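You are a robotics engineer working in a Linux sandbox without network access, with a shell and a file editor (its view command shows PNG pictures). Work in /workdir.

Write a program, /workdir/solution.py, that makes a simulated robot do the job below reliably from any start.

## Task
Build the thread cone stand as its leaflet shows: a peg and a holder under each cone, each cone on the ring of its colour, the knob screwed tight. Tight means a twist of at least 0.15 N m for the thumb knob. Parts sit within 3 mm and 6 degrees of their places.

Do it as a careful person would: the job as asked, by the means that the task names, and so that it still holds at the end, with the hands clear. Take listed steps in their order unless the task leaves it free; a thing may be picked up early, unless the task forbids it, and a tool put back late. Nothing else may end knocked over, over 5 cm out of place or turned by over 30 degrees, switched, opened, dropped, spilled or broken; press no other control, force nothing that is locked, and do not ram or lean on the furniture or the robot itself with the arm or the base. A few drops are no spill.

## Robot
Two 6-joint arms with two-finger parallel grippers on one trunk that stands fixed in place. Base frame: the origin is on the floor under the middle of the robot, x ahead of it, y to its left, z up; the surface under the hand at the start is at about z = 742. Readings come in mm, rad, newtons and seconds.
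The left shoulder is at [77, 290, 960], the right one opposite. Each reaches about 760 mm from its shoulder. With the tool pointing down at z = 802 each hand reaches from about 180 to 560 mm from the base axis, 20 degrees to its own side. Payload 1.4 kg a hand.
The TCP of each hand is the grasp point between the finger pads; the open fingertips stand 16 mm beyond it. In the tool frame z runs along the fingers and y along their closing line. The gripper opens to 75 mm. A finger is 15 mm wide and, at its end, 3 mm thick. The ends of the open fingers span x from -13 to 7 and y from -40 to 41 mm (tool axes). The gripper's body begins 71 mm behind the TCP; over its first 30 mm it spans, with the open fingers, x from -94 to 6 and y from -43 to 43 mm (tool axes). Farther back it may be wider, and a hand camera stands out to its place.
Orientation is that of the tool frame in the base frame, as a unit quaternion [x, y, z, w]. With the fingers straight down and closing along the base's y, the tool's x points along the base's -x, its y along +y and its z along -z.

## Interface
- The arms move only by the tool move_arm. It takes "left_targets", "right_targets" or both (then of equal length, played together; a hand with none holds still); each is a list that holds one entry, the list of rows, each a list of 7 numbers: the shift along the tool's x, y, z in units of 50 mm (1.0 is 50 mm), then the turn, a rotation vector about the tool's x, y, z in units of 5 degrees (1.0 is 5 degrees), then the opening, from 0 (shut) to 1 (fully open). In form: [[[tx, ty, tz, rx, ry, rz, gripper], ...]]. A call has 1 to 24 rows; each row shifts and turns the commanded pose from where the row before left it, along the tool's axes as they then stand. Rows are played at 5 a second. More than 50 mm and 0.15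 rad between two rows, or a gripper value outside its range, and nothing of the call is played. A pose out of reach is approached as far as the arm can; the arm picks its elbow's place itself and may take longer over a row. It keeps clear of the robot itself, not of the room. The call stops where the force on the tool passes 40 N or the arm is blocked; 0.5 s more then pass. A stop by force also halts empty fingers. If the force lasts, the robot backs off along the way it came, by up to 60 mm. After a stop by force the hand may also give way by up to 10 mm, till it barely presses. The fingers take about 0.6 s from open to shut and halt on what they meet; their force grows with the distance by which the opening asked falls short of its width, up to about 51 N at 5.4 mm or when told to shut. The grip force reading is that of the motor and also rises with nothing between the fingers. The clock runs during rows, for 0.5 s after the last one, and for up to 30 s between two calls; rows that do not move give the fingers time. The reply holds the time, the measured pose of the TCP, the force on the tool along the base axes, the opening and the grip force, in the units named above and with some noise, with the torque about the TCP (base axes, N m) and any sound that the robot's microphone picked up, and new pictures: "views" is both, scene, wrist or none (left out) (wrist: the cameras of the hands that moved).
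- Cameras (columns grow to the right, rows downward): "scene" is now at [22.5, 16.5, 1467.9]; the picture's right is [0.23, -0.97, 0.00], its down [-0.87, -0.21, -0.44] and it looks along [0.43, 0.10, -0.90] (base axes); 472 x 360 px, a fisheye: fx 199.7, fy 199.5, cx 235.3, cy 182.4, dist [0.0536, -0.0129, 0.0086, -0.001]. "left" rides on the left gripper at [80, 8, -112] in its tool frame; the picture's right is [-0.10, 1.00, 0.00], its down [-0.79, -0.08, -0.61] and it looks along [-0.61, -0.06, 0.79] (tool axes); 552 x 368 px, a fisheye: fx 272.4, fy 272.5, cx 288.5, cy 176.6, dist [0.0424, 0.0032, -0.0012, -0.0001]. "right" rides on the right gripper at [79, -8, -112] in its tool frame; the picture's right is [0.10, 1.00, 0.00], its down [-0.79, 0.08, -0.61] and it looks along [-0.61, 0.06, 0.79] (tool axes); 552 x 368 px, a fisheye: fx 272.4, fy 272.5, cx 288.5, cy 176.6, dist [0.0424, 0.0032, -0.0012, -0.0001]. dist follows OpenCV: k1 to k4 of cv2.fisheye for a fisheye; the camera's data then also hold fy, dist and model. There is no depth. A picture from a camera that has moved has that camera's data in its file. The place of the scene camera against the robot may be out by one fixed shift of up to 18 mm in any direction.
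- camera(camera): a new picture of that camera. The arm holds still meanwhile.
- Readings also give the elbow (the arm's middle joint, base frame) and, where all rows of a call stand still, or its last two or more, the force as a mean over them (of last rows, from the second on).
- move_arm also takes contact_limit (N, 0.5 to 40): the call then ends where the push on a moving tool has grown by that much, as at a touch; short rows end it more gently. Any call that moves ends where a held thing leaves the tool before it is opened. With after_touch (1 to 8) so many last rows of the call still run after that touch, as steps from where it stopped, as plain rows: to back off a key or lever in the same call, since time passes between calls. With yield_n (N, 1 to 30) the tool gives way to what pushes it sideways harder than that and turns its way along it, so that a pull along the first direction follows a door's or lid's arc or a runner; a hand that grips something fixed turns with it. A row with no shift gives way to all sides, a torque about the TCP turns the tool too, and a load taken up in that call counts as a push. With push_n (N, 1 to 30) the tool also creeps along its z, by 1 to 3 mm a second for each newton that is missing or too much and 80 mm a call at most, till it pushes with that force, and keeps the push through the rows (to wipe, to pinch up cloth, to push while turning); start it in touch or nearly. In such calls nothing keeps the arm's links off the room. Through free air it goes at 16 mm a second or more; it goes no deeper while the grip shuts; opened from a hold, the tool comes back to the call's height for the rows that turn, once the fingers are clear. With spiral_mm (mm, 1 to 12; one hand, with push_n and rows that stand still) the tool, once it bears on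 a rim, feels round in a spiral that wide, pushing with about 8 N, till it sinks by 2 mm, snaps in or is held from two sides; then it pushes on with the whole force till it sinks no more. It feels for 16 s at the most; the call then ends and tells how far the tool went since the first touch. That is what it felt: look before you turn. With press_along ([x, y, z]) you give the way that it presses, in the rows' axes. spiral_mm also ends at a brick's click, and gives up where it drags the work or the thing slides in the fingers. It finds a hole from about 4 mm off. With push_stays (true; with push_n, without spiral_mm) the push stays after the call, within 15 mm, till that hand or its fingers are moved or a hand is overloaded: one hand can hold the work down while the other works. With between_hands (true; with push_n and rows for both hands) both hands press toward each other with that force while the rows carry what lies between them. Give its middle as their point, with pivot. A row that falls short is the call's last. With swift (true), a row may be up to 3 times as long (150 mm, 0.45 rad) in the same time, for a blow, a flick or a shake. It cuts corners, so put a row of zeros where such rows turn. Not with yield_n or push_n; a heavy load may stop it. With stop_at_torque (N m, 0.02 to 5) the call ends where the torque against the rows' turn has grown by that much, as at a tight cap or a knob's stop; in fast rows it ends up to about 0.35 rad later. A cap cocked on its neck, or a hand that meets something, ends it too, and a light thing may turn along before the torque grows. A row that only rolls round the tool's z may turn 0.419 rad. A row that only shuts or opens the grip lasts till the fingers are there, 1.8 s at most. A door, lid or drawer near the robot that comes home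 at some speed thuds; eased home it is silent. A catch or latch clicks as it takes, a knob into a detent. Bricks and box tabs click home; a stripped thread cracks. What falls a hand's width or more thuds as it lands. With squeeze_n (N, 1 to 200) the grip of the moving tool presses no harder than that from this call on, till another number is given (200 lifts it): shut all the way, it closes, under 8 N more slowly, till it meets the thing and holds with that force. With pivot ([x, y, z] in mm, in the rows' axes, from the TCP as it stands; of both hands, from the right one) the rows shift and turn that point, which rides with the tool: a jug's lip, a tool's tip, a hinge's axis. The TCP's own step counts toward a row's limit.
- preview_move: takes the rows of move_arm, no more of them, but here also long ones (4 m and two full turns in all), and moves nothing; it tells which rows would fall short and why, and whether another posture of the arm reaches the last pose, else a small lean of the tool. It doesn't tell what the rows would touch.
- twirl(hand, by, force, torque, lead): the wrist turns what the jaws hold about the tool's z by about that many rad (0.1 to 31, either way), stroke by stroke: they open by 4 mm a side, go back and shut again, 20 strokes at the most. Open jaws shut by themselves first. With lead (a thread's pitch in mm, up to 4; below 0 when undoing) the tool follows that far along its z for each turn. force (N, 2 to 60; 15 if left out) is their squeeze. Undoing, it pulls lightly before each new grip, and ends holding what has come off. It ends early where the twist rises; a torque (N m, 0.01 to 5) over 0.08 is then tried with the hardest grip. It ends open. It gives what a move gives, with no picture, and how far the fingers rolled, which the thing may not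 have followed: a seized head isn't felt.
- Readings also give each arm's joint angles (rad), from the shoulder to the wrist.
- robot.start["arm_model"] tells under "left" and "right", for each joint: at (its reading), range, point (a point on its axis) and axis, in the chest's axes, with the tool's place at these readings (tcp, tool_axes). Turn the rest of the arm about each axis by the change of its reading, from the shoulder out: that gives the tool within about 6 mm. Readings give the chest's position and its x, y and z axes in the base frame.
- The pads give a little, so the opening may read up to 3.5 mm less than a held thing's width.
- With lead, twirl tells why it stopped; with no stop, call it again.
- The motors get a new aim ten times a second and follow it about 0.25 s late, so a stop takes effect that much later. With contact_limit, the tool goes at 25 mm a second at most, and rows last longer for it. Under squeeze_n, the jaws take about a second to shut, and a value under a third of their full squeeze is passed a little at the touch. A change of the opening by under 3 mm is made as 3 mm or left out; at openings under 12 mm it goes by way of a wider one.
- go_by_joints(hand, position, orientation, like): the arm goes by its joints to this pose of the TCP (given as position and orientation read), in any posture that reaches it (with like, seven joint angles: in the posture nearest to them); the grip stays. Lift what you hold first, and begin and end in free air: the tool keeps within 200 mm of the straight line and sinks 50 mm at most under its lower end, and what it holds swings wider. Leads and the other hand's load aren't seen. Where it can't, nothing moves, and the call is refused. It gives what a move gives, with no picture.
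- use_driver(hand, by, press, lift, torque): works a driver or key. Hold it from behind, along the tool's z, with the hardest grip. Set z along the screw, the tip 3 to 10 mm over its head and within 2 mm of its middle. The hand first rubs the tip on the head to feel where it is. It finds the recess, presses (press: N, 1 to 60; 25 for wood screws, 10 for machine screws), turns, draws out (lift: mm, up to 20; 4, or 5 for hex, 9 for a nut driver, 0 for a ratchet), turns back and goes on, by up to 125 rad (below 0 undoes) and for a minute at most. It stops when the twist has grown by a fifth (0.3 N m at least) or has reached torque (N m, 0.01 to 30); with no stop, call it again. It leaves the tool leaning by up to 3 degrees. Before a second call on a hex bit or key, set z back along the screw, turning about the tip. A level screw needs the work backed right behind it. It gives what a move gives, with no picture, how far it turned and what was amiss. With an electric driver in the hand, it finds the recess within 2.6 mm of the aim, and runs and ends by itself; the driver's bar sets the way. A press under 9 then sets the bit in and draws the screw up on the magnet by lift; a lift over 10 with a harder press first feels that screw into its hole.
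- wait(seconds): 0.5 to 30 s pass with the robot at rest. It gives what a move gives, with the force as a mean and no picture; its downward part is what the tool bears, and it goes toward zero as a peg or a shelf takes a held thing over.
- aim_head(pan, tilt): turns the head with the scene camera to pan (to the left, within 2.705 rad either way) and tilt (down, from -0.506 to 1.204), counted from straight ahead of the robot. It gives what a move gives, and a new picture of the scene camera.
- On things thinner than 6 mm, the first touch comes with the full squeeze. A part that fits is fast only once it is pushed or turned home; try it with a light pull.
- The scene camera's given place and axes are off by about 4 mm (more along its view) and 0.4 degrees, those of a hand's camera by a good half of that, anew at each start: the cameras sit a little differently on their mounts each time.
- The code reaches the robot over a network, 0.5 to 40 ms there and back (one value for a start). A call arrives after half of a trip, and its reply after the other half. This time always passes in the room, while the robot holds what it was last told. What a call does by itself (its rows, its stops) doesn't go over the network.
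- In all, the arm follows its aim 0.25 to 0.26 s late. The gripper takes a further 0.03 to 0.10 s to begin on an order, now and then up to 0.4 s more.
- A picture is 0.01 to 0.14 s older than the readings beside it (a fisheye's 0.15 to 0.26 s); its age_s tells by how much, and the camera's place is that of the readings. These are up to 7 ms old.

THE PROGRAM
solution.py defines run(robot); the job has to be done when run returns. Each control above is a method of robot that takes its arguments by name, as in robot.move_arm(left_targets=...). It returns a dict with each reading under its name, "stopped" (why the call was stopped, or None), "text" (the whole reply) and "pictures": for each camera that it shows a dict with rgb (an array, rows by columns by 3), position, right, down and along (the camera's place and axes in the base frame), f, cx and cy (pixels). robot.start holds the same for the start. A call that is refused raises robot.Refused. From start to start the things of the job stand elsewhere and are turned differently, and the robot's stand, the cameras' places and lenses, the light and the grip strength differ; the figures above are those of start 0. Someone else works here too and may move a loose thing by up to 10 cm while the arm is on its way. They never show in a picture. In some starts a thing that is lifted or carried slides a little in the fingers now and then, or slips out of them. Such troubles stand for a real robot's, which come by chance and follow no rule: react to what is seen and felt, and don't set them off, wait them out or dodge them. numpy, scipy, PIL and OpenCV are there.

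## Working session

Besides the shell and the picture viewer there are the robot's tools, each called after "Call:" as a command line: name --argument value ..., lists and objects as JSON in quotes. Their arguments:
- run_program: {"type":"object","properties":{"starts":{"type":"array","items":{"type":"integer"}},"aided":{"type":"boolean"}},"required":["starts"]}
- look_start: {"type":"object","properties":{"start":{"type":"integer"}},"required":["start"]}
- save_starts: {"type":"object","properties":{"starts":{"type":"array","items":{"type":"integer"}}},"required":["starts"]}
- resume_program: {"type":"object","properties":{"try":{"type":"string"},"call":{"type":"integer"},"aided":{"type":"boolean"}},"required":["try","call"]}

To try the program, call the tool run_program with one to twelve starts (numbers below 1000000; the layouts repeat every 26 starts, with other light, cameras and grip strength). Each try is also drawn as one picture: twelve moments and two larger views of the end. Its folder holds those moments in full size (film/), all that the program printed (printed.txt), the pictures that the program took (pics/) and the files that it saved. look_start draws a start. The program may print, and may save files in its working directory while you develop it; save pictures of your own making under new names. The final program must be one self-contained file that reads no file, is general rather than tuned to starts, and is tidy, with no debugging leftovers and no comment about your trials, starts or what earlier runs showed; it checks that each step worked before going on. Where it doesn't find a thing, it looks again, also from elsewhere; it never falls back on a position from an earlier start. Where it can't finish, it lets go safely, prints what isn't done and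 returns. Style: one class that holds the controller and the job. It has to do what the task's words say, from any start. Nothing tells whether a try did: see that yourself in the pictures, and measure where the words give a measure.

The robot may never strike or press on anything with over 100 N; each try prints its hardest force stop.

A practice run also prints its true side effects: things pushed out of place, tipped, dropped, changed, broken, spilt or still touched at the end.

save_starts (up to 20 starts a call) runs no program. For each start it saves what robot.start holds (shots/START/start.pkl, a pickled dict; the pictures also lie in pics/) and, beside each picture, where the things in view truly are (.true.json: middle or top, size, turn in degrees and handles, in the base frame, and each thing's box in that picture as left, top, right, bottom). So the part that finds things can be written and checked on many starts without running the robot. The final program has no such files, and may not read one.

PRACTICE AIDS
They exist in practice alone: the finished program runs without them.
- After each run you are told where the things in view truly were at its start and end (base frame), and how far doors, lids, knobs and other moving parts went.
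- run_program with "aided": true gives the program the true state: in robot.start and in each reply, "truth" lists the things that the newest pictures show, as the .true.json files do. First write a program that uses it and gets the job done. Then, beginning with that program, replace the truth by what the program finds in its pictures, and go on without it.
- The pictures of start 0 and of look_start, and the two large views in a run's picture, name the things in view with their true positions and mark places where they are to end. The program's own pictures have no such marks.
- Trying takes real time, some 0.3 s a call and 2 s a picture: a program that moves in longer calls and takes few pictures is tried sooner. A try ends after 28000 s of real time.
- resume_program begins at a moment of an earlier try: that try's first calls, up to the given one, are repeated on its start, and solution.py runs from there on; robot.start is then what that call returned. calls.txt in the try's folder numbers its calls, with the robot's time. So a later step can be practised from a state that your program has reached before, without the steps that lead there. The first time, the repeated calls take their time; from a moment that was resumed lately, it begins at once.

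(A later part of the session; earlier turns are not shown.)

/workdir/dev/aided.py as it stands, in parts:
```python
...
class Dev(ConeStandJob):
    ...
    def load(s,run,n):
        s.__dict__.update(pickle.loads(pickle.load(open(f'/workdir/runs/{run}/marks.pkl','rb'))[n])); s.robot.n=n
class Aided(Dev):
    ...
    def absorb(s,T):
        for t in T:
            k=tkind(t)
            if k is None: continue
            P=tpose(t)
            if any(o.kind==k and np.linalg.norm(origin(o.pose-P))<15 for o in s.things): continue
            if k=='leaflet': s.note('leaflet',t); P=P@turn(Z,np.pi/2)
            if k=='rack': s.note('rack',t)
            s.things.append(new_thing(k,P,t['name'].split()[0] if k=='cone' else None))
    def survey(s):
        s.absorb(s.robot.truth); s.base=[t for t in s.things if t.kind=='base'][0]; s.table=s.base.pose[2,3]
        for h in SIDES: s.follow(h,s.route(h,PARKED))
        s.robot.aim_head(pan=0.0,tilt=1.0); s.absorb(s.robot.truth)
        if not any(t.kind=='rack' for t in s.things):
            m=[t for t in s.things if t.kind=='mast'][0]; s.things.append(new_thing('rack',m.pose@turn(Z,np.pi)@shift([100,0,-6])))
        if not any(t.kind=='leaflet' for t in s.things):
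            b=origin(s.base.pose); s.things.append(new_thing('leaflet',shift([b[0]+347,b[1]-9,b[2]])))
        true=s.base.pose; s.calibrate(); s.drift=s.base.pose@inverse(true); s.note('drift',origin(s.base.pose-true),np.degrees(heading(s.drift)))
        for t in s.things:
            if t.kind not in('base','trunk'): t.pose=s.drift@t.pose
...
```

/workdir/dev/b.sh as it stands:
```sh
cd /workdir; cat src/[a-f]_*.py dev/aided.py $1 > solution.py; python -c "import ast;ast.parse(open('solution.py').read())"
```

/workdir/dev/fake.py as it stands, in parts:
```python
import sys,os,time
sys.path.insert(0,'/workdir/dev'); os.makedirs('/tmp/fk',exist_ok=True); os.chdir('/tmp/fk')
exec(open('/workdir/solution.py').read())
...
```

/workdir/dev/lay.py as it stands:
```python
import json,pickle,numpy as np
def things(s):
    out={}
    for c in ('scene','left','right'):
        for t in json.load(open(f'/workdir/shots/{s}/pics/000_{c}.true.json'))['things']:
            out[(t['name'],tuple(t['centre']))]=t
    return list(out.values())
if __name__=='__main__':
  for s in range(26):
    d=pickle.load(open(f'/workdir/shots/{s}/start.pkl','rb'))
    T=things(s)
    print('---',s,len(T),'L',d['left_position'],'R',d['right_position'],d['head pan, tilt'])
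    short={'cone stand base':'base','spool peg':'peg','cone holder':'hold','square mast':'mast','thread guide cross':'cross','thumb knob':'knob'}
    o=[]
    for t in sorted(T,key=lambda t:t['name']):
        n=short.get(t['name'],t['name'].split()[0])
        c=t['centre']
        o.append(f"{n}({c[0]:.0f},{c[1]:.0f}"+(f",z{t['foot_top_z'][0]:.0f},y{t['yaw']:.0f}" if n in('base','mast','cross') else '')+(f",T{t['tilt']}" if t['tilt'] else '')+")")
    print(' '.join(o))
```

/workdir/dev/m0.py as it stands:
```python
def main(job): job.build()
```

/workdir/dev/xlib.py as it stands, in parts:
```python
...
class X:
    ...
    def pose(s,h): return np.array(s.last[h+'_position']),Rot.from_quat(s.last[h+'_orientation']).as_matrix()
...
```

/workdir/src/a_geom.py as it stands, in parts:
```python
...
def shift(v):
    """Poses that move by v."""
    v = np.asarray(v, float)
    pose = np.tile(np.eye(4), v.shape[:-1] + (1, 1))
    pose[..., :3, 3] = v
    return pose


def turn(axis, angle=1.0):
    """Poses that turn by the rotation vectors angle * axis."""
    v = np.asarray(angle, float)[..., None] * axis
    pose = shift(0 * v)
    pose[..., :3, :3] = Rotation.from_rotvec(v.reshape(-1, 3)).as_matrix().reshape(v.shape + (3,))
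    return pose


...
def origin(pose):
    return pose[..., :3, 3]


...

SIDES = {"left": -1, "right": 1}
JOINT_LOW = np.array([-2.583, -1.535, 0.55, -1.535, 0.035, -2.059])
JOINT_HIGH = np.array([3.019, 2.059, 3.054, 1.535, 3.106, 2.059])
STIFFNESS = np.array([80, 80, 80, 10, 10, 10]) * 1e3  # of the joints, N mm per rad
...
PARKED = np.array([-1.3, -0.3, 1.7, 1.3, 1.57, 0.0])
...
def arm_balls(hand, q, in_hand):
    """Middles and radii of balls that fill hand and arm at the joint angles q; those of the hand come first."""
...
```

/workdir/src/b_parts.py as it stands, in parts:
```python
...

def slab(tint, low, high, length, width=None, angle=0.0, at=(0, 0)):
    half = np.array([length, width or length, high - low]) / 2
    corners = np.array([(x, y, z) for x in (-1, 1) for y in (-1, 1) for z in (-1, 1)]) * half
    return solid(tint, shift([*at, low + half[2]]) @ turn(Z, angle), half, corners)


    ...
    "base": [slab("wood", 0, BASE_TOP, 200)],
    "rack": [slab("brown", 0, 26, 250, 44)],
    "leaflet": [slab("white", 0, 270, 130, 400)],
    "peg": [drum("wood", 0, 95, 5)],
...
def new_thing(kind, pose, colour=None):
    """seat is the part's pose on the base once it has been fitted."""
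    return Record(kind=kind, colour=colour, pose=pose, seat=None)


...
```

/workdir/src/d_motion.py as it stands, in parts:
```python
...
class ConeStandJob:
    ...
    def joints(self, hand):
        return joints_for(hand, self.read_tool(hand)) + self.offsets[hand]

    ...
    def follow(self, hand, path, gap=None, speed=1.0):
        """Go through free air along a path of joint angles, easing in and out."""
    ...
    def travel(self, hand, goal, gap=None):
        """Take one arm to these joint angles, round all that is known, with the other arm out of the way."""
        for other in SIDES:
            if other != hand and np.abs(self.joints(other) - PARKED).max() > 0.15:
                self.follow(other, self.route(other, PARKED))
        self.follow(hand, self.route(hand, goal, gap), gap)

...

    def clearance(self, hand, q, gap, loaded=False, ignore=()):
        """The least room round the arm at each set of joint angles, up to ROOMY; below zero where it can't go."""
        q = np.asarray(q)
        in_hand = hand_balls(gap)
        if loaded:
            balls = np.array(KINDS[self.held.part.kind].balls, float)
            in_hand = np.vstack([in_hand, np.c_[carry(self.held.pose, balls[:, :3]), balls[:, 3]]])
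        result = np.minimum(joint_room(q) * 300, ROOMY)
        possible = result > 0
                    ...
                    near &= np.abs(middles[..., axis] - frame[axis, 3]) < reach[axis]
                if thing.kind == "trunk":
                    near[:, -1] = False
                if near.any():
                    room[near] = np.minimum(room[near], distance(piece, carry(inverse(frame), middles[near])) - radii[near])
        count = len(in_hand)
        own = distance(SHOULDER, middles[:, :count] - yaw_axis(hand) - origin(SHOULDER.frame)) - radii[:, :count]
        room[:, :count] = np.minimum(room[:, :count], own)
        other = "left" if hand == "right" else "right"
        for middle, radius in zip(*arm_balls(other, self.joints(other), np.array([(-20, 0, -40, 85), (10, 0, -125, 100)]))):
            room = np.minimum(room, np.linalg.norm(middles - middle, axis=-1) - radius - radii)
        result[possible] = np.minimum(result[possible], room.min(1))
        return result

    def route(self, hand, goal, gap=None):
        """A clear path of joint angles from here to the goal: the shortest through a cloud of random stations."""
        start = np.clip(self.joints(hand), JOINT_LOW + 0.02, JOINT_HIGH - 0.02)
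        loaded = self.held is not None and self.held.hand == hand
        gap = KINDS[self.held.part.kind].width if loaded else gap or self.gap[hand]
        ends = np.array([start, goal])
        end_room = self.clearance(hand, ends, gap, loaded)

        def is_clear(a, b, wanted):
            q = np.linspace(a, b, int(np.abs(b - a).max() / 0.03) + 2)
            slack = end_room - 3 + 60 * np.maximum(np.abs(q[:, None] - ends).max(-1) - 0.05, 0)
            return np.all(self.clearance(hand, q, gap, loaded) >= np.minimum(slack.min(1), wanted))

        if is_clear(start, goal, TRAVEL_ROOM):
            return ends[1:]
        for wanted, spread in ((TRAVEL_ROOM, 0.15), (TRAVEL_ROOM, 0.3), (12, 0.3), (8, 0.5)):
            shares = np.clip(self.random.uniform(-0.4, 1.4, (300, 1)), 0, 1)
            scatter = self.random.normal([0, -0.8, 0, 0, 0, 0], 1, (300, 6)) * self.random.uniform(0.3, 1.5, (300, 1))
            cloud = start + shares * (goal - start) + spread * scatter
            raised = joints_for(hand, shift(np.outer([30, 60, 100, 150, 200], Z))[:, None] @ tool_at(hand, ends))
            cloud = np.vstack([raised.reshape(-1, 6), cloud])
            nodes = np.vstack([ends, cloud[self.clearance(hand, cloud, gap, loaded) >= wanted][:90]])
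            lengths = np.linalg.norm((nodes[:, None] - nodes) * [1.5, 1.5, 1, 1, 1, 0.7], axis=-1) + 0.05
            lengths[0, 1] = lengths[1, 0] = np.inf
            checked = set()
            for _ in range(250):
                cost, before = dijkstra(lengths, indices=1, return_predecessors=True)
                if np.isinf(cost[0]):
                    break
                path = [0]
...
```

View /workdir/start0/pics/000_scene.png

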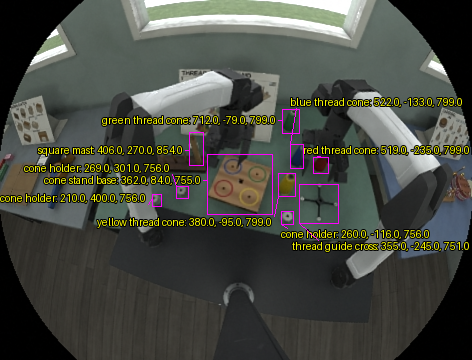

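```bash
cd /workdir && cat runs/015_start11/notes.txt | head -30; cat runs/014_start11/notes.txt | cut -c1-400 | head -60; python - <<'E'
import json
d=json.load(open('/workdir/shots/11/pics/000_scene.true.json'))
for t in d['things']: print(t)
E
```

```text
jto left t 1.8 n 2 true [ 230.9  399.  1056.8] F [-0.3, -0.4, 0.0] T [-0.01, 0.02, -0.02] gap 75.1 0.2 None
jto left t 4.5 n 3 true [ 123.3  525.9 1076.2] F [1.7, 1.0, 1.2] T [-0.02, 0.02, -0.05] gap 75.1 0.0 None
jto right t 6.2 n 4 true [ 399.3 -230.6  979.4] F [1.7, 0.1, 0.0] T [-0.01, 0.01, -0.01] gap 75.1 0.0 None
jto right t 27.7 n 5 true [ 122.8 -527.7 1077.2] F [0.7, 0.0, -0.8] T [0.03, -0.04, -0.04] gap 75.1 0.0 None
{'name': 'cone stand base', 'centre': [361.0, 4.0, 753.0], 'size': [200.0, 200.0, 26.0], 'yaw': -100.0, 'tilt': 0, 'foot_top_z': [740.0, 766.0], 'box': [233, 217, 299, 283]}
{'name': 'spool peg', 'centre': [479.0, 349.0, 793.0], 'size': [10.0, 10.0, 95.0], 'yaw': -93.0, 'tilt': 0, 'foot_top_z': [746.0, 841.0]}
{'name': 'cone holder', 'centre': [199.0, -25.0, 754.0], 'size': [43.0, 43.0, 28.0], 'yaw': -135.0, 'tilt': 0, 'foot_top_z': [740.0, 768.0], 'box': [259, 283, 271, 295]}
{'name': 'red thread cone', 'centre': [414.0, -310.0, 797.0], 'size': [58.0, 58.0, 114.0], 'yaw': -95.0, 'tilt': 0, 'foot_top_z': [740.0, 854.0], 'box': [334, 238, 357, 260]}
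{'name': 'spool peg', 'centre': [477.0, 299.0, 793.0], 'size': [10.0, 10.0, 95.0], 'yaw': -93.0, 'tilt': 0, 'foot_top_z': [746.0, 841.0]}
{'name': 'cone holder', 'centre': [378.0, 456.0, 754.0], 'size': [43.0, 43.0, 28.0], 'yaw': 133.0, 'tilt': 0, 'foot_top_z': [740.0, 768.0], 'box': [161, 209, 173, 221]}
{'name': 'yellow thread cone', 'centre': [419.0, -182.0, 797.0], 'size': [58.0, 58.0, 114.0], 'yaw': -81.0, 'tilt': 0, 'foot_top_z': [740.0, 854.0], 'box': [306, 230, 326, 253]}
{'name': 'spool peg', 'centre': [475.0, 249.0, 793.0], 'size': [10.0, 10.0, 95.0], 'yaw': -93.0, 'tilt': 0, 'foot_top_z': [746.0, 841.0]}
{'name': 'cone holder', 'centre': [508.0, -90.0, 754.0], 'size': [43.0, 43.0, 28.0], 'yaw': -33.0, 'tilt': 0, 'foot_top_z': [740.0, 768.0], 'box': [290, 217, 300, 227]}
{'name': 'green thread cone', 'centre': [326.0, -207.0, 797.0], 'size': [58.0, 58.0, 114.0], 'yaw': -96.0, 'tilt': 0, 'foot_top_z': [740.0, 854.0], 'box': [309, 254, 332, 276]}
{'name': 'spool peg', 'centre': [473.0, 199.0, 793.0], 'size': [10.0, 10.0, 95.0], 'yaw': -93.0, 'tilt': 0, 'foot_top_z': [746.0, 841.0]}
{'name': 'cone holder', 'centre': [253.0, 391.0, 754.0], 'size': [43.0, 43.0, 28.0], 'yaw': -140.0, 'tilt': 0, 'foot_top_z': [740.0, 768.0], 'box': [160, 238, 173, 251]}
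{'name': 'blue thread cone', 'centre': [516.0, -307.0, 797.0], 'size': [58.0, 58.0, 114.0], 'yaw': -15.0, 'tilt': 0, 'foot_top_z': [740.0, 854.0], 'box': [335, 216, 354, 238]}
{'name': 'square mast', 'centre': [470.0, 149.0, 852.0], 'size': [18.0, 18.0, 212.0], 'yaw': -93.0, 'tilt': 0, 'foot_top_z': [746.0, 958.0], 'box': [237, 185, 243, 217]}
{'name': 'thread guide cross', 'centre': [205.0, -199.0, 749.0], 'size': [118.0, 118.0, 18.0], 'yaw': -7.0, 'tilt': 0, 'foot_top_z': [740.0, 758.0], 'box': [297, 276, 331, 306]}
{'name': 'thumb knob', 'centre': [388.0, 278.0, 749.0], 'size': [30.0, 30.0, 19.0], 'yaw': 45.0, 'tilt': 0, 'foot_top_z': [740.0, 759.0]}
```

```bash
cd /workdir && python dev/lay.py | cut -c1-420
```

```text
--- 0 16 L [314.1, 118.2, 966.5] R [309.4, -125.7, 1005.4] [0.236, 1.115]
blue(522,-133) hold(269,301) hold(210,400) hold(260,-116) hold(488,326) base(362,84,z742,y-97) green(712,-79) red(519,-235) peg(369,466) peg(379,417) peg(388,368) peg(397,319) mast(406,270,z748,y-80) cross(355,-245,z742,y-42) knob(507,261) yellow(380,-95)
--- 1 16 L [309.6, 372.6, 960.8] R [251.7, -304.5, 962.7] [-0.335, 0.887]
blue(376,-504) hold(301,113) hold(274,-45) hold(275,-119) hold(623,80) base(493,-108,z737,y0) green(489,-406) red(478,-281) peg(536,248) peg(526,199) peg(515,150) peg(505,101) mast(495,52,z743,y-102) cross(305,-378,z737,y-180) knob(494,318) yellow(283,-241)
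--- 2 16 L [289.3, 415.7, 956.0] R [275.4, -187.7, 1020.9] [0.222, 1.201]
blue(448,-347) hold(300,184) hold(309,2) hold(377,121) hold(650,278) base(511,-31,z732,y-179) green(305,-135) red(561,-337) peg(528,335) peg(529,285) peg(530,235) peg(531,185) mast(532,135,z738,y-89) cross(321,-353,z732,y-163) knob(389,376) yellow(505,-196)
--- 3 16 L [315.7, 347.4, 957.9] R [273.0, -284.4, 1021.3] [-0.37, 1.178]
blue(237,-203) hold(516,198) hold(322,41) hold(316,-215) hold(346,-57) base(473,-258,z733,y-102) green(443,-441) red(543,-440) peg(528,88) peg(503,44) peg(478,1) peg(453,-42) mast(428,-86,z739,y-120) cross(260,-507,z733,y-19) knob(603,48) yellow(240,-308)
--- 4 16 L [296.2, 404.9, 984.2] R [322.5, -266.3, 984.1] [-0.18, 0.899]
blue(614,-187) hold(273,8) hold(306,270) hold(561,437) hold(350,144) base(431,-35,z738,y-83) green(370,-379) red(592,-293) peg(406,361) peg(412,312) peg(418,262) peg(424,212) mast(430,163,z744,y-83) cross(361,-247,z738,y81) knob(538,221) yellow(495,-231)
--- 5 16 L [313.2, 356.7, 955.1] R [269.1, -351.7, 1011.7] [-0.262, 1.201]
blue(254,-264) hold(635,-1) hold(422,119) hold(463,236) hold(638,95) base(429,-140,z731,y166) green(392,-543) red(530,-328) peg(592,228) peg(580,179) peg(569,130) peg(557,81) mast(546,33,z737,y-103) cross(397,-333,z731,y154) knob(358,171) yellow(570,-239)
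--- 6 16 L [314.2, 354.7, 986.9] R [261.4, -294.5, 968.1] [0.154, 1.201]
blue(527,-309) hold(573,369) hold(335,185) hold(612,138) hold(662,258) base(418,-70,z743,y160) green(411,-368) red(351,-485) peg(533,296) peg(526,246) peg(520,196) peg(513,147) mast(506,97,z749,y-98) cross(299,-297,z743,y8) knob(430,184) yellow(520,-457)
--- 7 16 L [307.9, 373.5, 967.4] R [330.5, -350.4, 998.9] [0.211, 0.836]
blue(556,-147) hold(556,20) hold(483,187) hold(215,298) hold(498,298) base(357,-13,z745,y-78) green(335,-373) red(442,-281) peg(358,346) peg(369,297) peg(379,248) peg(390,199) mast(401,151,z751,y-78) cross(297,-218,z745,y101) knob(189,41) yellow(538,-369)
--- 8 16 L [303.1, 387.3, 955.8] R [316.9, -237.4, 991.3] [-0.108, 0.981]
blue(646,-355) hold(577,-82) hold(354,287) hold(588,-188) hold(229,-96) base(389,-79,z732,y-90) green(411,-309) red(528,-456) peg(604,298) peg(591,250) peg(579,202) peg(567,153) mast(554,105,z738,y-104) cross(277,-309,z732,y-20) knob(367,383) yellow(573,-269)
--- 9 16 L [315.1, 353.9, 965.6] R [241.2, -344.1, 967.6] [-0.293, 0.684]
blue(600,-185) hold(433,182) hold(440,280) hold(432,21) hold(532,338) base(401,-171,z742,y-16) green(522,-451) red(384,-531) peg(645,143) peg(624,97) peg(604,52) peg(583,6) mast(563,-39,z748,y-114) cross(274,-429,z742,y-175) knob(392,117) yellow(549,-293)
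--- 10 16 L [293.6, 414.7, 987.4] R [353.7, -238.2, 965.6] [0.353, 1.201]
blue(567,-194) hold(257,163) hold(399,144) hold(281,-72) hold(561,453) base(466,-17,z740,y-169) green(270,-163) red(462,-278) peg(507,349) peg(510,299) peg(513,249) peg(516,199) mast(518,149,z746,y-87) cross(323,-297,z740,y16) knob(639,277) yellow(476,-368)
--- 11 16 L [295.5, 407.3, 983.5] R [365.1, -234.2, 963.3] [0.291, 0.855]
blue(516,-307) hold(199,-25) hold(378,456) hold(508,-90) hold(253,391) base(361,4,z740,y-100) green(326,-207) red(414,-310) peg(479,349) peg(477,299) peg(475,249) peg(473,199) mast(470,149,z746,y-93) cross(205,-199,z740,y-7) knob(388,278) yellow(419,-182)
--- 12 16 L [276.3, 188.1, 1016.4] R [311.6, -120.1, 974.0] [0.162, 0.735]
blue(604,-41) hold(291,157) hold(369,249) hold(261,486) hold(493,576) base(501,111,z749,y-78) green(323,20) red(660,-137) peg(441,465) peg(456,417) peg(471,370) peg(487,322) mast(502,275,z755,y-72) cross(388,-140,z749,y51) knob(291,299) yellow(512,-46)
--- 13 16 L [254.7, 472.6, 973.9] R [261.6, -76.3, 1020.2] [0.206, 1.016]
blue(616,-68) hold(298,300) hold(396,234) hold(557,266) hold(254,459) base(379,25,z749,y-167) green(537,-127) red(555,104) peg(458,524) peg(466,475) peg(474,425) peg(482,376) mast(490,327,z755,y-81) cross(380,-184,z749,y-164) knob(349,372) yellow(696,-178)
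--- 14 16 L [314.7, 347.6, 956.6] R [312.4, -386.8, 961.0] [-0.312, 1.047]
blue(583,-333) hold(616,16) hold(386,276) hold(432,160) hold(483,-232) base(335,-109,z735,y-5) green(466,-508) red(420,-330) peg(541,122) peg(532,73) peg(524,23) peg(515,-26) mast(507,-75,z741,y-100) cross(260,-352,z735,y16) knob(330,213) yellow(375,-445)
--- 15 16 L [298.0, 150.1, 977.6] R [252.3, -99.7, 1012.0] [0.429, 0.791]
blue(569,-225) hold(316,235) hold(321,161) hold(271,453) base(503,52,z732,y-176) green(586,-113) peg(449,308) red(300,-56) peg(427,408) peg(438,359) peg(449,310) peg(459,261) mast(470,212,z738,y-78) cross(397,-215,z732,y-135) knob(318,351) yellow(285,52)
--- 16 16 L [267.7, 457.9, 955.3] R [348.0, -186.8, 955.9] [0.038, 1.091]
blue(589,-85) hold(293,22) hold(428,223) hold(258,333) hold(312,250) base(447,59,z732,y-82) green(704,-228) red(581,-252) peg(486,421) peg(493,372) peg(499,322) peg(505,273) mast(512,223,z738,y-83) cross(447,-297,z732,y-164) knob(560,436) yellow(312,-103)
--- 17 16 L [271.8, 453.4, 960.2] R [255.4, -96.8, 1014.1] [-0.333, 1.201]
blue(273,-47) hold(334,297) hold(438,319) hold(609,8) hold(371,199) base(451,32,z737,y168) green(571,-169) red(429,-287) peg(642,389) peg(617,346) peg(592,302) peg(568,259) mast(543,215,z743,y-120) cross(296,-216,z737,y81) knob(429,443) yellow(438,-169)
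--- 18 16 L [266.0, 460.2, 971.8] R [302.3, -140.4, 973.3] [0.29, 0.782]
blue(694,-265) hold(306,-109) hold(390,213) hold(314,313) hold(387,385) base(447,30,z748,y9) green(452,-348) red(633,87) peg(527,393) peg(527,343) peg(527,293) peg(527,243) mast(527,193,z754,y-90) cross(370,-243,z748,y-87) knob(428,473) yellow(628,-83)
--- 19 16 L [286.5, 422.9, 971.9] R [308.2, -246.3, 974.7] [-0.038, 1.201]
blue(528,-350) hold(409,165) hold(318,30) hold(686,347) hold(552,402) base(465,-47,z749,y82) green(555,-222) red(429,-221) peg(548,300) peg(545,250) peg(541,200) peg(538,151) mast(534,101,z755,y-94) cross(352,-349,z749,y51) knob(634,260) yellow(625,-56)
--- 20 16 L [282.5, 432.0, 964.1] R [333.8, -208.1, 965.3] [0.456, 1.201]
blue(491,-272) hold(243,-18) hold(272,379) hold(360,381) hold(275,226) base(415,27,z741,y-92) green(592,43) red(393,-285) peg(502,379) peg(517,331) peg(531,283) peg(546,235) mast(560,187,z747,y-73) cross(283,-192,z741,y-96) knob(364,183) yellow(412,-171)
--- 21 16 L [276.6, 446.5, 955.1] R [305.6, -135.0, 957.4] [-0.112, 1.009]
blue(553,-218) hold(539,204) hold(536,320) hold(246,25) hold(351,159) base(453,-26,z732,y-91) green(699,-207) red(440,-355) peg(457,359) peg(457,309) peg(458,259) peg(458,209) mast(458,159,z738,y-90) cross(263,-215,z732,y174) knob(357,419) yellow(249,123)
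--- 22 16 L [286.6, 423.6, 957.2] R [333.3, -211.6, 958.5] [0.403, 0.981]
blue(536,-154) hold(560,216) hold(236,23) hold(550,120) hold(317,312) base(388,68,z734,y-87) green(367,-133) red(486,-328) peg(463,448) peg(456,398) peg(449,349) peg(442,299) mast(435,250,z740,y-98) cross(373,-321,z734,y96) knob(223,136) yellow(278,-142)
--- 23 16 L [313.9, 353.9, 962.4] R [320.3, -423.8, 965.0] [-0.042, 0.925]
blue(240,-392) hold(389,60) hold(402,167) hold(304,27) hold(564,243) base(426,-155,z740,y77) green(328,-493) red(458,-538) peg(652,153) peg(634,106) peg(616,60) peg(598,13) mast(580,-34,z746,y-111) cross(429,-357,z740,y-173) knob(638,311) yellow(595,-171)
--- 24 16 L [291.3, 412.9, 971.2] R [315.9, -235.7, 1004.8] [0.258, 0.829]
blue(217,-207) hold(349,196) hold(376,464) hold(399,386) hold(390,310) base(328,-39,z748,y81) green(362,-223) red(446,-251) peg(541,341) peg(545,291) peg(548,242) peg(552,192) mast(556,142,z754,y-86) cross(225,-344,z748,y-27) knob(248,288) yellow(513,-95)
--- 25 16 L [326.4, 223.6, 956.4] R [265.1, -72.1, 1005.0] [0.328, 0.784]
blue(629,114) hold(599,425) hold(242,399) hold(298,284) hold(300,465) base(457,115,z732,y-80) green(299,34) red(709,-243) peg(469,518) peg(469,468) peg(468,418) peg(467,368) mast(467,318,z738,y-91) cross(492,-113,z732,y-82) knob(385,257) yellow(620,-34)
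```

```bash
cd /workdir && grep -l "leaflet" -r runs shots --include=*.json --include=*.txt | head; python - <<'E'
import pickle,glob
seen=set()
for f in glob.glob('/workdir/runs/*/*.pkl'):
    try: d=pickle.load(open(f,'rb'))
    except Exception as e: print(f,'ERR',e); continue
    s=repr(d) if False else None
    def walk(o,dep=0):
        if isinstance(o,dict):
            if 'name' in o and 'centre' in o:
                if o['name'] not in ('spool peg','cone holder','square mast','thumb knob','thread guide cross','cone stand base') and 'thread cone' not in o['name']:
                    k=(f.split('/')[3][4:],o['name'])
                    if k not in seen: seen.add(k); print(f,o)
                return
            for v in o.values(): walk(v,dep+1)
        elif isinstance(o,(list,tuple)) and dep<6:
            for v in o: walk(v,dep+1)
    walk(d)
E
ls runs/013_start11 runs/006_start13; cat runs/013_start11/printed.txt | head
```

```text
/workdir/runs/006_start11/log.pkl {'name': 'cone stand leaflet', 'centre': [708.0, -5.0, 872.0], 'size': [420.0, 193.0, 265.0], 'yaw': -91.0, 'tilt': 0, 'foot_top_z': [740.0, 1005.0]}
/workdir/runs/006_start11/log.pkl {'name': 'peg holder', 'centre': [475.0, 247.0, 753.0], 'size': [255.0, 70.0, 26.0], 'yaw': -93.0, 'tilt': 0, 'foot_top_z': [740.0, 766.0]}
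/workdir/runs/004_start1/log.pkl {'name': 'cone stand leaflet', 'centre': [769.0, -192.0, 870.0], 'size': [420.0, 193.0, 265.0], 'yaw': -92.0, 'tilt': 0, 'foot_top_z': [737.0, 1003.0]}
/workdir/runs/004_start1/log.pkl {'name': 'peg holder', 'centre': [515.0, 147.0, 750.0], 'size': [255.0, 70.0, 26.0], 'yaw': -102.0, 'tilt': 0, 'foot_top_z': [737.0, 763.0]}
/workdir/runs/006_start13/log.pkl {'name': 'cone stand leaflet', 'centre': [787.0, 196.0, 882.0], 'size': [420.0, 193.0, 265.0], 'yaw': -84.0, 'tilt': 0, 'foot_top_z': [749.0, 1015.0]}
/workdir/runs/006_start13/log.pkl {'name': 'peg holder', 'centre': [475.0, 423.0, 762.0], 'size': [255.0, 70.0, 26.0], 'yaw': -81.0, 'tilt': 0, 'foot_top_z': [749.0, 775.0]}
runs/006_start13:
calls.txt
film
film.png
log.pkl
pics
printed.txt
solution.py

runs/013_start11:
calls.txt
film
film.png
log.pkl
notes.txt
pics
printed.txt
solution.py
```

```bash
cd /workdir && cat dev/mont.py; ls runs/006_start11/pics | head -50; ls runs/006_start13/pics | head -30; ls runs/004_start1/pics | wc -l; ls v
```

```text
import sys,cv2,numpy as np
# usage: mont.py out scale cols files...
out=sys.argv[1]; sc=float(sys.argv[2]); cols=int(sys.argv[3]); fs=sys.argv[4:]
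ims=[]
for f in fs:
    crop=None
    if ':' in f:
        f,c=f.split(':'); crop=[int(v) for v in c.split(',')]
    im=cv2.imread(f)
    if crop: im=im[crop[1]:crop[3],crop[0]:crop[2]]
    im=cv2.resize(im,None,fx=sc,fy=sc,interpolation=cv2.INTER_CUBIC if sc>=1 else cv2.INTER_AREA)
    cv2.putText(im,f.split('/')[-1][:-4],(3,12),0,0.4,(0,255,255),1)
    ims.append(im)
h=max(i.shape[0] for i in ims); w=max(i.shape[1] for i in ims)
rows=(len(ims)+cols-1)//cols
M=np.zeros((rows*h,cols*w,3),np.uint8)
for k,i in enumerate(ims):
    M[k//cols*h:k//cols*h+i.shape[0],k%cols*w:k%cols*w+i.shape[1]]=i
cv2.imwrite(out,M)
000_left.json
000_left.png
000_right.json
000_right.png
000_scene.json
000_scene.png
006_right.json
006_right.png
009_right.json
009_right.png
011_right.json
011_right.png
013_right.json
013_right.png
015_right.json
015_right.png
018_right.json
018_right.png
020_right.json
020_right.png
022_right.json
022_right.png
025_right.json
025_right.png
027_right.json
027_right.png
029_right.json
029_right.png
031_right.json
031_right.png
034_right.json
034_right.png
036_right.json
036_right.png
038_right.json
038_right.png
041_right.json
041_right.png
043_right.json
043_right.png
045_right.json
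045_right.png
048_right.json
048_right.png
050_right.json
050_right.png
052_right.json
052_right.png
055_right.json
055_right.png
000_left.json
000_left.png
000_right.json
000_right.png
000_scene.json
000_scene.png
006_right.json
006_right.png
009_right.json
009_right.png
011_right.json
011_right.png
013_right.json
013_right.png
016_right.json
016_right.png
018_right.json
018_right.png
020_right.json
020_right.png
023_right.json
023_right.png
025_right.json
025_right.png
027_right.json
027_right.png
030_right.json
030_right.png
032_right.json
032_right.png
36
006_start11.png
006_start13.png
a.png
b.png
c.png
```

```bash
cd /workdir && python dev/mont.py v/a.png 1.6 2 runs/015_start11/pics/000_left.png runs/015_start11/pics/000_right.png runs/015_start11/pics/000_scene.png $(ls runs/014_start11/pics/*scene.png | tail -1); ls runs/014_start11/pics runs/015_start11/pics
```

```text
runs/014_start11/pics:
000_left.json
000_left.png
000_right.json
000_right.png
000_scene.json
000_scene.png
460_scene.json
460_scene.png
461_scene.json
461_scene.png
462_scene.json
462_scene.png
463_scene.json
463_scene.png

runs/015_start11/pics:
000_left.json
000_left.png
000_right.json
000_right.png
000_scene.json
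000_scene.png
```

View /workdir/v/a.png

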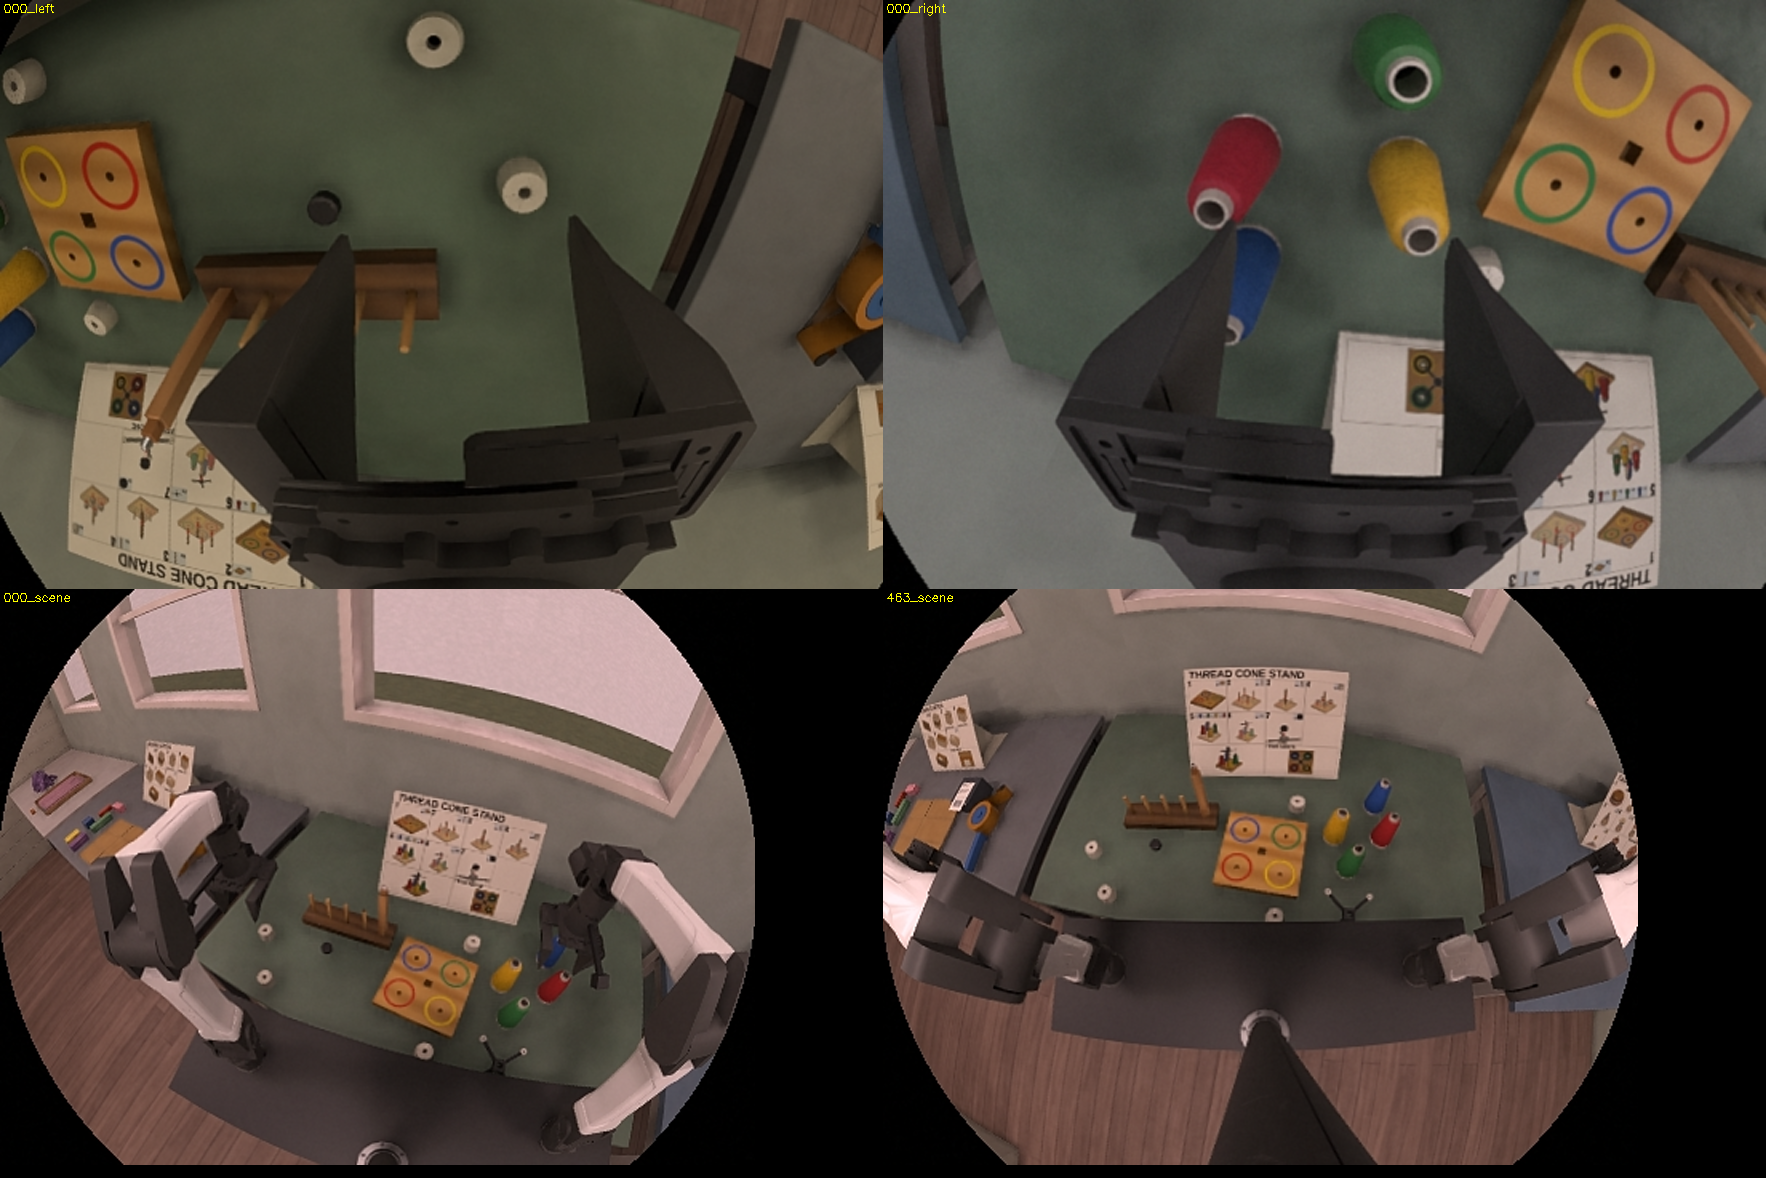

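```bash
cd /workdir && python - <<'E'
import re
p='src/b_parts.py'; s=open(p).read()
s=s.replace('''def slab(tint, low, high, length, width=None, angle=0.0, at=(0, 0)):''','''def slab(tint, low, high, length, width=None, angle=0.0, at=(0, 0), lean=0.0):''')
s=s.replace('''shift([*at, low + half[2]]) @ turn(Z, angle), half, corners)''','''shift([*at, low + half[2]]) @ turn(Z, angle) @ turn(Y, lean), half, corners)''')
s=s.replace('''slab("brown", 0, 26, 250, 44)''','''slab("brown", 0, 26, 255, 70)''')
s=s.replace('''[slab("white", 0, 270, 130, 400)]''','''[slab("white", -17, 282, 4, 420, at=(-25, 0), lean=0.49)]''')
open(p,'w').write(s)
p='src/d_motion.py'; s=open(p).read()
s=s.replace('''def clearance(self, hand, q, gap, loaded=False, ignore=()):''','''def clearance(self, hand, q, gap, loaded=False, ignore=(), other_joints=PARKED):''')
s=s.replace('''arm_balls(other, self.joints(other), np.array''','''arm_balls(other, other_joints, np.array''')
s=s.replace('''        other = "left" if hand == "right" else "right"
        for middle, radius in zip(*arm_balls(other, other_joints,''','''        for middle, radius in zip(*arm_balls(OTHER[hand], other_joints,''')
s=s.replace('''        end_room = self.clearance(hand, ends, gap, loaded)
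''','''
        def room(q):
            return self.clearance(hand, q, gap, loaded, other_joints=self.joints(OTHER[hand]))

        end_room = room(ends)
''')
s=s.replace('''np.all(self.clearance(hand, q, gap, loaded) >= np.minimum''','''np.all(room(q) >= np.minimum''')
s=s.replace('''cloud[self.clearance(hand, cloud, gap, loaded) >= wanted]''','''cloud[room(cloud) >= wanted]''')
s=s.replace('''        for other in SIDES:
            if other != hand and np.abs(self.joints(other) - PARKED).max() > 0.15:
                self.follow(other, self.route(other, PARKED))
''','''        if np.abs(self.joints(OTHER[hand]) - PARKED).max() > 0.15:
            self.follow(OTHER[hand], self.route(OTHER[hand], PARKED))
''')
open(p,'w').write(s)
p='src/a_geom.py'; s=open(p).read()
s=s.replace('''SIDES = {"left": -1, "right": 1}
''','''SIDES = {"left": -1, "right": 1}
OTHER = {"left": "right", "right": "left"}
''')
open(p,'w').write(s)
p='dev/aided.py'; s=open(p).read()
s=s.replace("shift([b[0]+347,b[1]-9,b[2]])","shift([800,b[1],b[2]])")
s=s.replace("if any(o.kind==k and np.linalg.norm(origin(o.pose-P))<15 for o in s.things): continue","if any(o.kind==k and (k in('leaflet','rack') or np.linalg.norm(origin(o.pose-P))<15) for o in s.things): continue")
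s=s.replace("s.things.append(new_thing('rack',m.pose@turn(Z,np.pi)@shift([100,0,-6])))","s.things.append(new_thing('rack',m.pose@turn(Z,np.pi)@shift([98,0,-6])))")
open(p,'w').write(s)
E
sh dev/b.sh dev/m0.py; export OMP_NUM_THREADS=1 OPENBLAS_NUM_THREADS=1; sed -i "s#os.makedirs('/tmp/fk',exist_ok=True); os.chdir('/tmp/fk')#os.makedirs('/tmp/fk'+sys.argv[1],exist_ok=True); os.chdir('/tmp/fk'+sys.argv[1])#" dev/fake.py; (timeout 550 python dev/fake.py $(seq 0 2 25) > /tmp/f0.txt 2>&1 &) ; timeout 550 python dev/fake.py $(seq 1 2 25) > /tmp/f1.txt 2>&1; sleep 20; cat /tmp/f0.txt /tmp/f1.txt | cut -c1-330
```

```text
0 ok 332 595 17 []
2 ok 340 598 16 ['RELAY red cone right [ 561. -337.  732.] [ 495. ']
4 ok 344 620 13 ['RELAY blue cone right [ 614. -187.  738.] [ 495.']
6 ok 325 572 13 []
8 ok 335 588 15 ['RELAY blue cone right [ 646. -355.  732.] [ 460.']
10 ok 330 593 16 []
12 Traceback (most recent call last):
  File "/workdir/dev/fake.py", line 27, in <module>
    try: main(job)
         ~~~~^^^^^
  File "<string>", line 987, in main
  File "<string>", line 904, in build
  File "<string>", line 938, in fit_next
  File "<string>", line 890, in fit_next
  File "<string>", line 849, in relay
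RuntimeError: the holder can't be brought to its place

14 ok 330 575 11 []
16 ok 329 584 16 []
18 ok 346 636 13 ['RELAY green cone right [ 452. -348.  748.] [ 530']
20 ok 343 614 15 ['RELAY blue cone right [ 491. -272.  741.] [ 460.']
22 ok 333 584 20 []
24 ok 322 556 13 []
1 ok 343 609 20 ['RELAY green cone right [ 489. -406.  737.] [ 425']
3 ok 321 550 14 []
5 ok 339 596 18 ['RELAY holder right [635.  -1. 731.] [425.  35. 7']
7 ok 336 586 18 ['RELAY knob right [189.   41.  745.2] [ 425. -175']
9 ok 330 582 15 []
11 ok 338 589 17 ['RELAY holder left [199. -25. 740.] [355. 175. 74']
13 ok 331 595 12 []
15 Traceback (most recent call last):
  File "/workdir/dev/fake.py", line 27, in <module>
    try: main(job)
         ~~~~^^^^^
  File "<string>", line 987, in main
  File "<string>", line 904, in build
  File "<string>", line 938, in fit_next
  File "<string>", line 885, in fit_next
  File "<string>", line 607, in plan
IndexError: list index out of range

17 ok 334 602 13 []
19 ok 326 576 12 []
21 ok 340 600 12 ['RELAY blue cone right [ 553. -218.  732.] [ 460.']
23 ok 338 586 10 ['RELAY yellow cone right [ 595. -171.  740.] [390']
25 ok 330 579 11 []
```

Call:
run_program --starts '[11,0,3]' --aided true

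```text
start 11: the program ran to its end; ended at 666 s after 388 calls; force stops 0; side effects: cs knob is still touched; picture: runs/016_start11/film.png
truly, at the start (base frame, mm): cone stand base middle [361.0, 4.0, 753.0], turned -100.0 degrees; spool peg middle [479.0, 349.0, 793.0], turned -93.0 degrees; cone holder middle [199.0, -25.0, 754.0], turned -135.0 degrees; red thread cone middle [414.0, -310.0, 797.0], turned -95.0 degrees; spool peg middle [477.0, 299.0, 793.0], turned -93.0 degrees; cone holder middle [378.0, 456.0, 754.0], turned 133.0 degrees; yellow thread cone middle [419.0, -182.0, 797.0], turned -81.0 degrees; spool peg middle [475.0, 249.0, 793.0], turned -93.0 degrees; cone holder middle [508.0, -90.0, 754.0], turned -33.0 degrees; green thread cone middle [326.0, -207.0, 797.0], turned -96.0 degrees; spool peg middle [473.0, 199.0, 793.0], turned -93.0 degrees; cone holder middle [253.0, 391.0, 754.0], turned -140.0 degrees; blue thread cone middle [516.0, -307.0, 797.0], turned -15.0 degrees; square mast middle [470.0, 149.0, 852.0], turned -93.0 degrees; thread guide cross middle [205.0, -199.0, 749.0], turned -7.0 degrees; thumb knob middle [388.0, 278.0, 749.0], turned 45.0 degrees
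truly, at the end (base frame, mm): cone stand base middle [361.0, 4.0, 753.0], turned -100.0 degrees; spool peg middle [317.0, 65.0, 795.0], turned -141.0 degrees; red thread cone middle [318.0, 63.0, 823.0], turned -9.0 degrees; cone holder middle [318.0, 64.0, 780.0], turned 50.0 degrees; yellow thread cone middle [299.0, -37.0, 823.0], turned -55.0 degrees; green thread cone middle [402.0, -56.0, 823.0], turned -129.0 degrees; blue thread cone middle [430.0, 61.0, 838.0], turned 46.0 degrees; square mast middle [356.0, 7.0, 854.0], turned -100.0 degrees; thread guide cross middle [352.0, 9.0, 942.0], turned 170.0 degrees; thumb knob middle [351.0, 10.0, 966.0], turned 20.0 degrees; peg holder middle [474.0, 246.0, 753.0], turned -92.0 degrees; cone stand leaflet middle [708.0, -5.0, 872.0], turned -91.0 degrees

start 0: the program ran to its end; ended at 213 s after 113 calls; force stops 0; side effects: cs peg3 is still touched; picture: runs/016_start0/film.png
truly, at the start (base frame, mm): cone stand base middle [362.0, 84.0, 755.0], turned -97.0 degrees; spool peg middle [369.0, 466.0, 795.0], turned -80.0 degrees; cone holder middle [269.0, 301.0, 756.0], turned -167.0 degrees; red thread cone middle [519.0, -235.0, 799.0], turned 61.0 degrees; spool peg middle [379.0, 417.0, 795.0], turned -80.0 degrees; cone holder middle [210.0, 400.0, 756.0], turned 34.0 degrees; yellow thread cone middle [380.0, -95.0, 799.0], turned -81.0 degrees; spool peg middle [388.0, 368.0, 795.0], turned -80.0 degrees; cone holder middle [260.0, -116.0, 756.0], turned -171.0 degrees; green thread cone middle [712.0, -79.0, 799.0], turned -104.0 degrees; spool peg middle [397.0, 319.0, 795.0], turned -80.0 degrees; cone holder middle [488.0, 326.0, 756.0], turned 90.0 degrees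; blue thread cone middle [522.0, -133.0, 799.0], turned -25.0 degrees; square mast middle [406.0, 270.0, 854.0], turned -80.0 degrees; thread guide cross middle [355.0, -245.0, 751.0], turned -42.0 degrees; thumb knob middle [507.0, 261.0, 751.0], turned -138.0 degrees
truly, at the end (base frame, mm): cone stand base middle [352.0, 90.0, 755.0], turned -100.0 degrees; spool peg middle [412.0, 132.0, 797.0], turned -174.0 degrees; cone holder middle [269.0, 301.0, 756.0], turned -167.0 degrees; red thread cone middle [519.0, -235.0, 799.0], turned 61.0 degrees; cone holder middle [210.0, 400.0, 756.0], turned 34.0 degrees; yellow thread cone middle [380.0, -95.0, 799.0], turned -81.0 degrees; cone holder middle [260.0, -116.0, 756.0], turned -171.0 degrees; green thread cone middle [712.0, -79.0, 799.0], turned -104.0 degrees; spool peg middle [400.0, 26.0, 825.0], turned -36.0 degrees; blue thread cone middle [522.0, -133.0, 799.0], turned -25.0 degrees; thread guide cross middle [355.0, -245.0, 751.0], turned -42.0 degrees; cone stand leaflet middle [672.0, 217.0, 874.0], turned -84.0 degrees; peg holder middle [388.0, 365.0, 755.0], turned -80.0 degrees

start 3: the program ran to its end; ended at 611 s after 371 calls; force stops 0; side effects: cs guide is still touched; picture: runs/016_start3/film.png
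truly, at the start (base frame, mm): cone stand base middle [473.0, -258.0, 746.0], turned -102.0 degrees; spool peg middle [528.0, 88.0, 787.0], turned -120.0 degrees; cone holder middle [516.0, 198.0, 747.0], turned 115.0 degrees; red thread cone middle [543.0, -440.0, 790.0], turned 28.0 degrees; spool peg middle [503.0, 44.0, 787.0], turned -120.0 degrees; cone holder middle [322.0, 41.0, 747.0], turned 63.0 degrees; yellow thread cone middle [240.0, -308.0, 790.0], turned 164.0 degrees; spool peg middle [478.0, 1.0, 787.0], turned -120.0 degrees; cone holder middle [316.0, -215.0, 747.0], turned -175.0 degrees; green thread cone middle [443.0, -441.0, 790.0], turned 43.0 degrees; spool peg middle [453.0, -42.0, 787.0], turned -120.0 degrees; cone holder middle [346.0, -57.0, 747.0], turned 171.0 degrees; blue thread cone middle [237.0, -203.0, 790.0], turned 171.0 degrees; square mast middle [428.0, -86.0, 845.0], turned -120.0 degrees; thread guide cross middle [260.0, -507.0, 742.0], turned -19.0 degrees; thumb knob middle [603.0, 48.0, 743.0], turned -55.0 degrees
truly, at the end (base frame, mm): cone stand base middle [471.0, -258.0, 746.0], turned -102.0 degrees; spool peg middle [431.0, -196.0, 789.0], turned -139.0 degrees; cone holder middle [431.0, -196.0, 773.0], turned 62.0 degrees; red thread cone middle [432.0, -195.0, 816.0], turned 122.0 degrees; cone holder middle [532.0, -219.0, 773.0], turned 63.0 degrees; yellow thread cone middle [410.0, -299.0, 816.0], turned 19.0 degrees; spool peg middle [532.0, -219.0, 789.0], turned -147.0 degrees; cone holder middle [510.0, -320.0, 773.0], turned -161.0 degrees; green thread cone middle [512.0, -321.0, 816.0], turned 49.0 degrees; spool peg middle [410.0, -298.0, 789.0], turned 125.0 degrees; cone holder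 middle [410.0, -298.0, 773.0], turned -132.0 degrees; blue thread cone middle [533.0, -220.0, 816.0], turned -177.0 degrees; square mast middle [471.0, -258.0, 847.0], turned 168.0 degrees; thread guide cross middle [483.0, -259.0, 964.0], turned 78.0 degrees; thumb knob middle [603.0, 48.0, 743.0], turned -55.0 degrees; cone stand leaflet middle [742.0, -134.0, 866.0], turned -96.0 degrees
```

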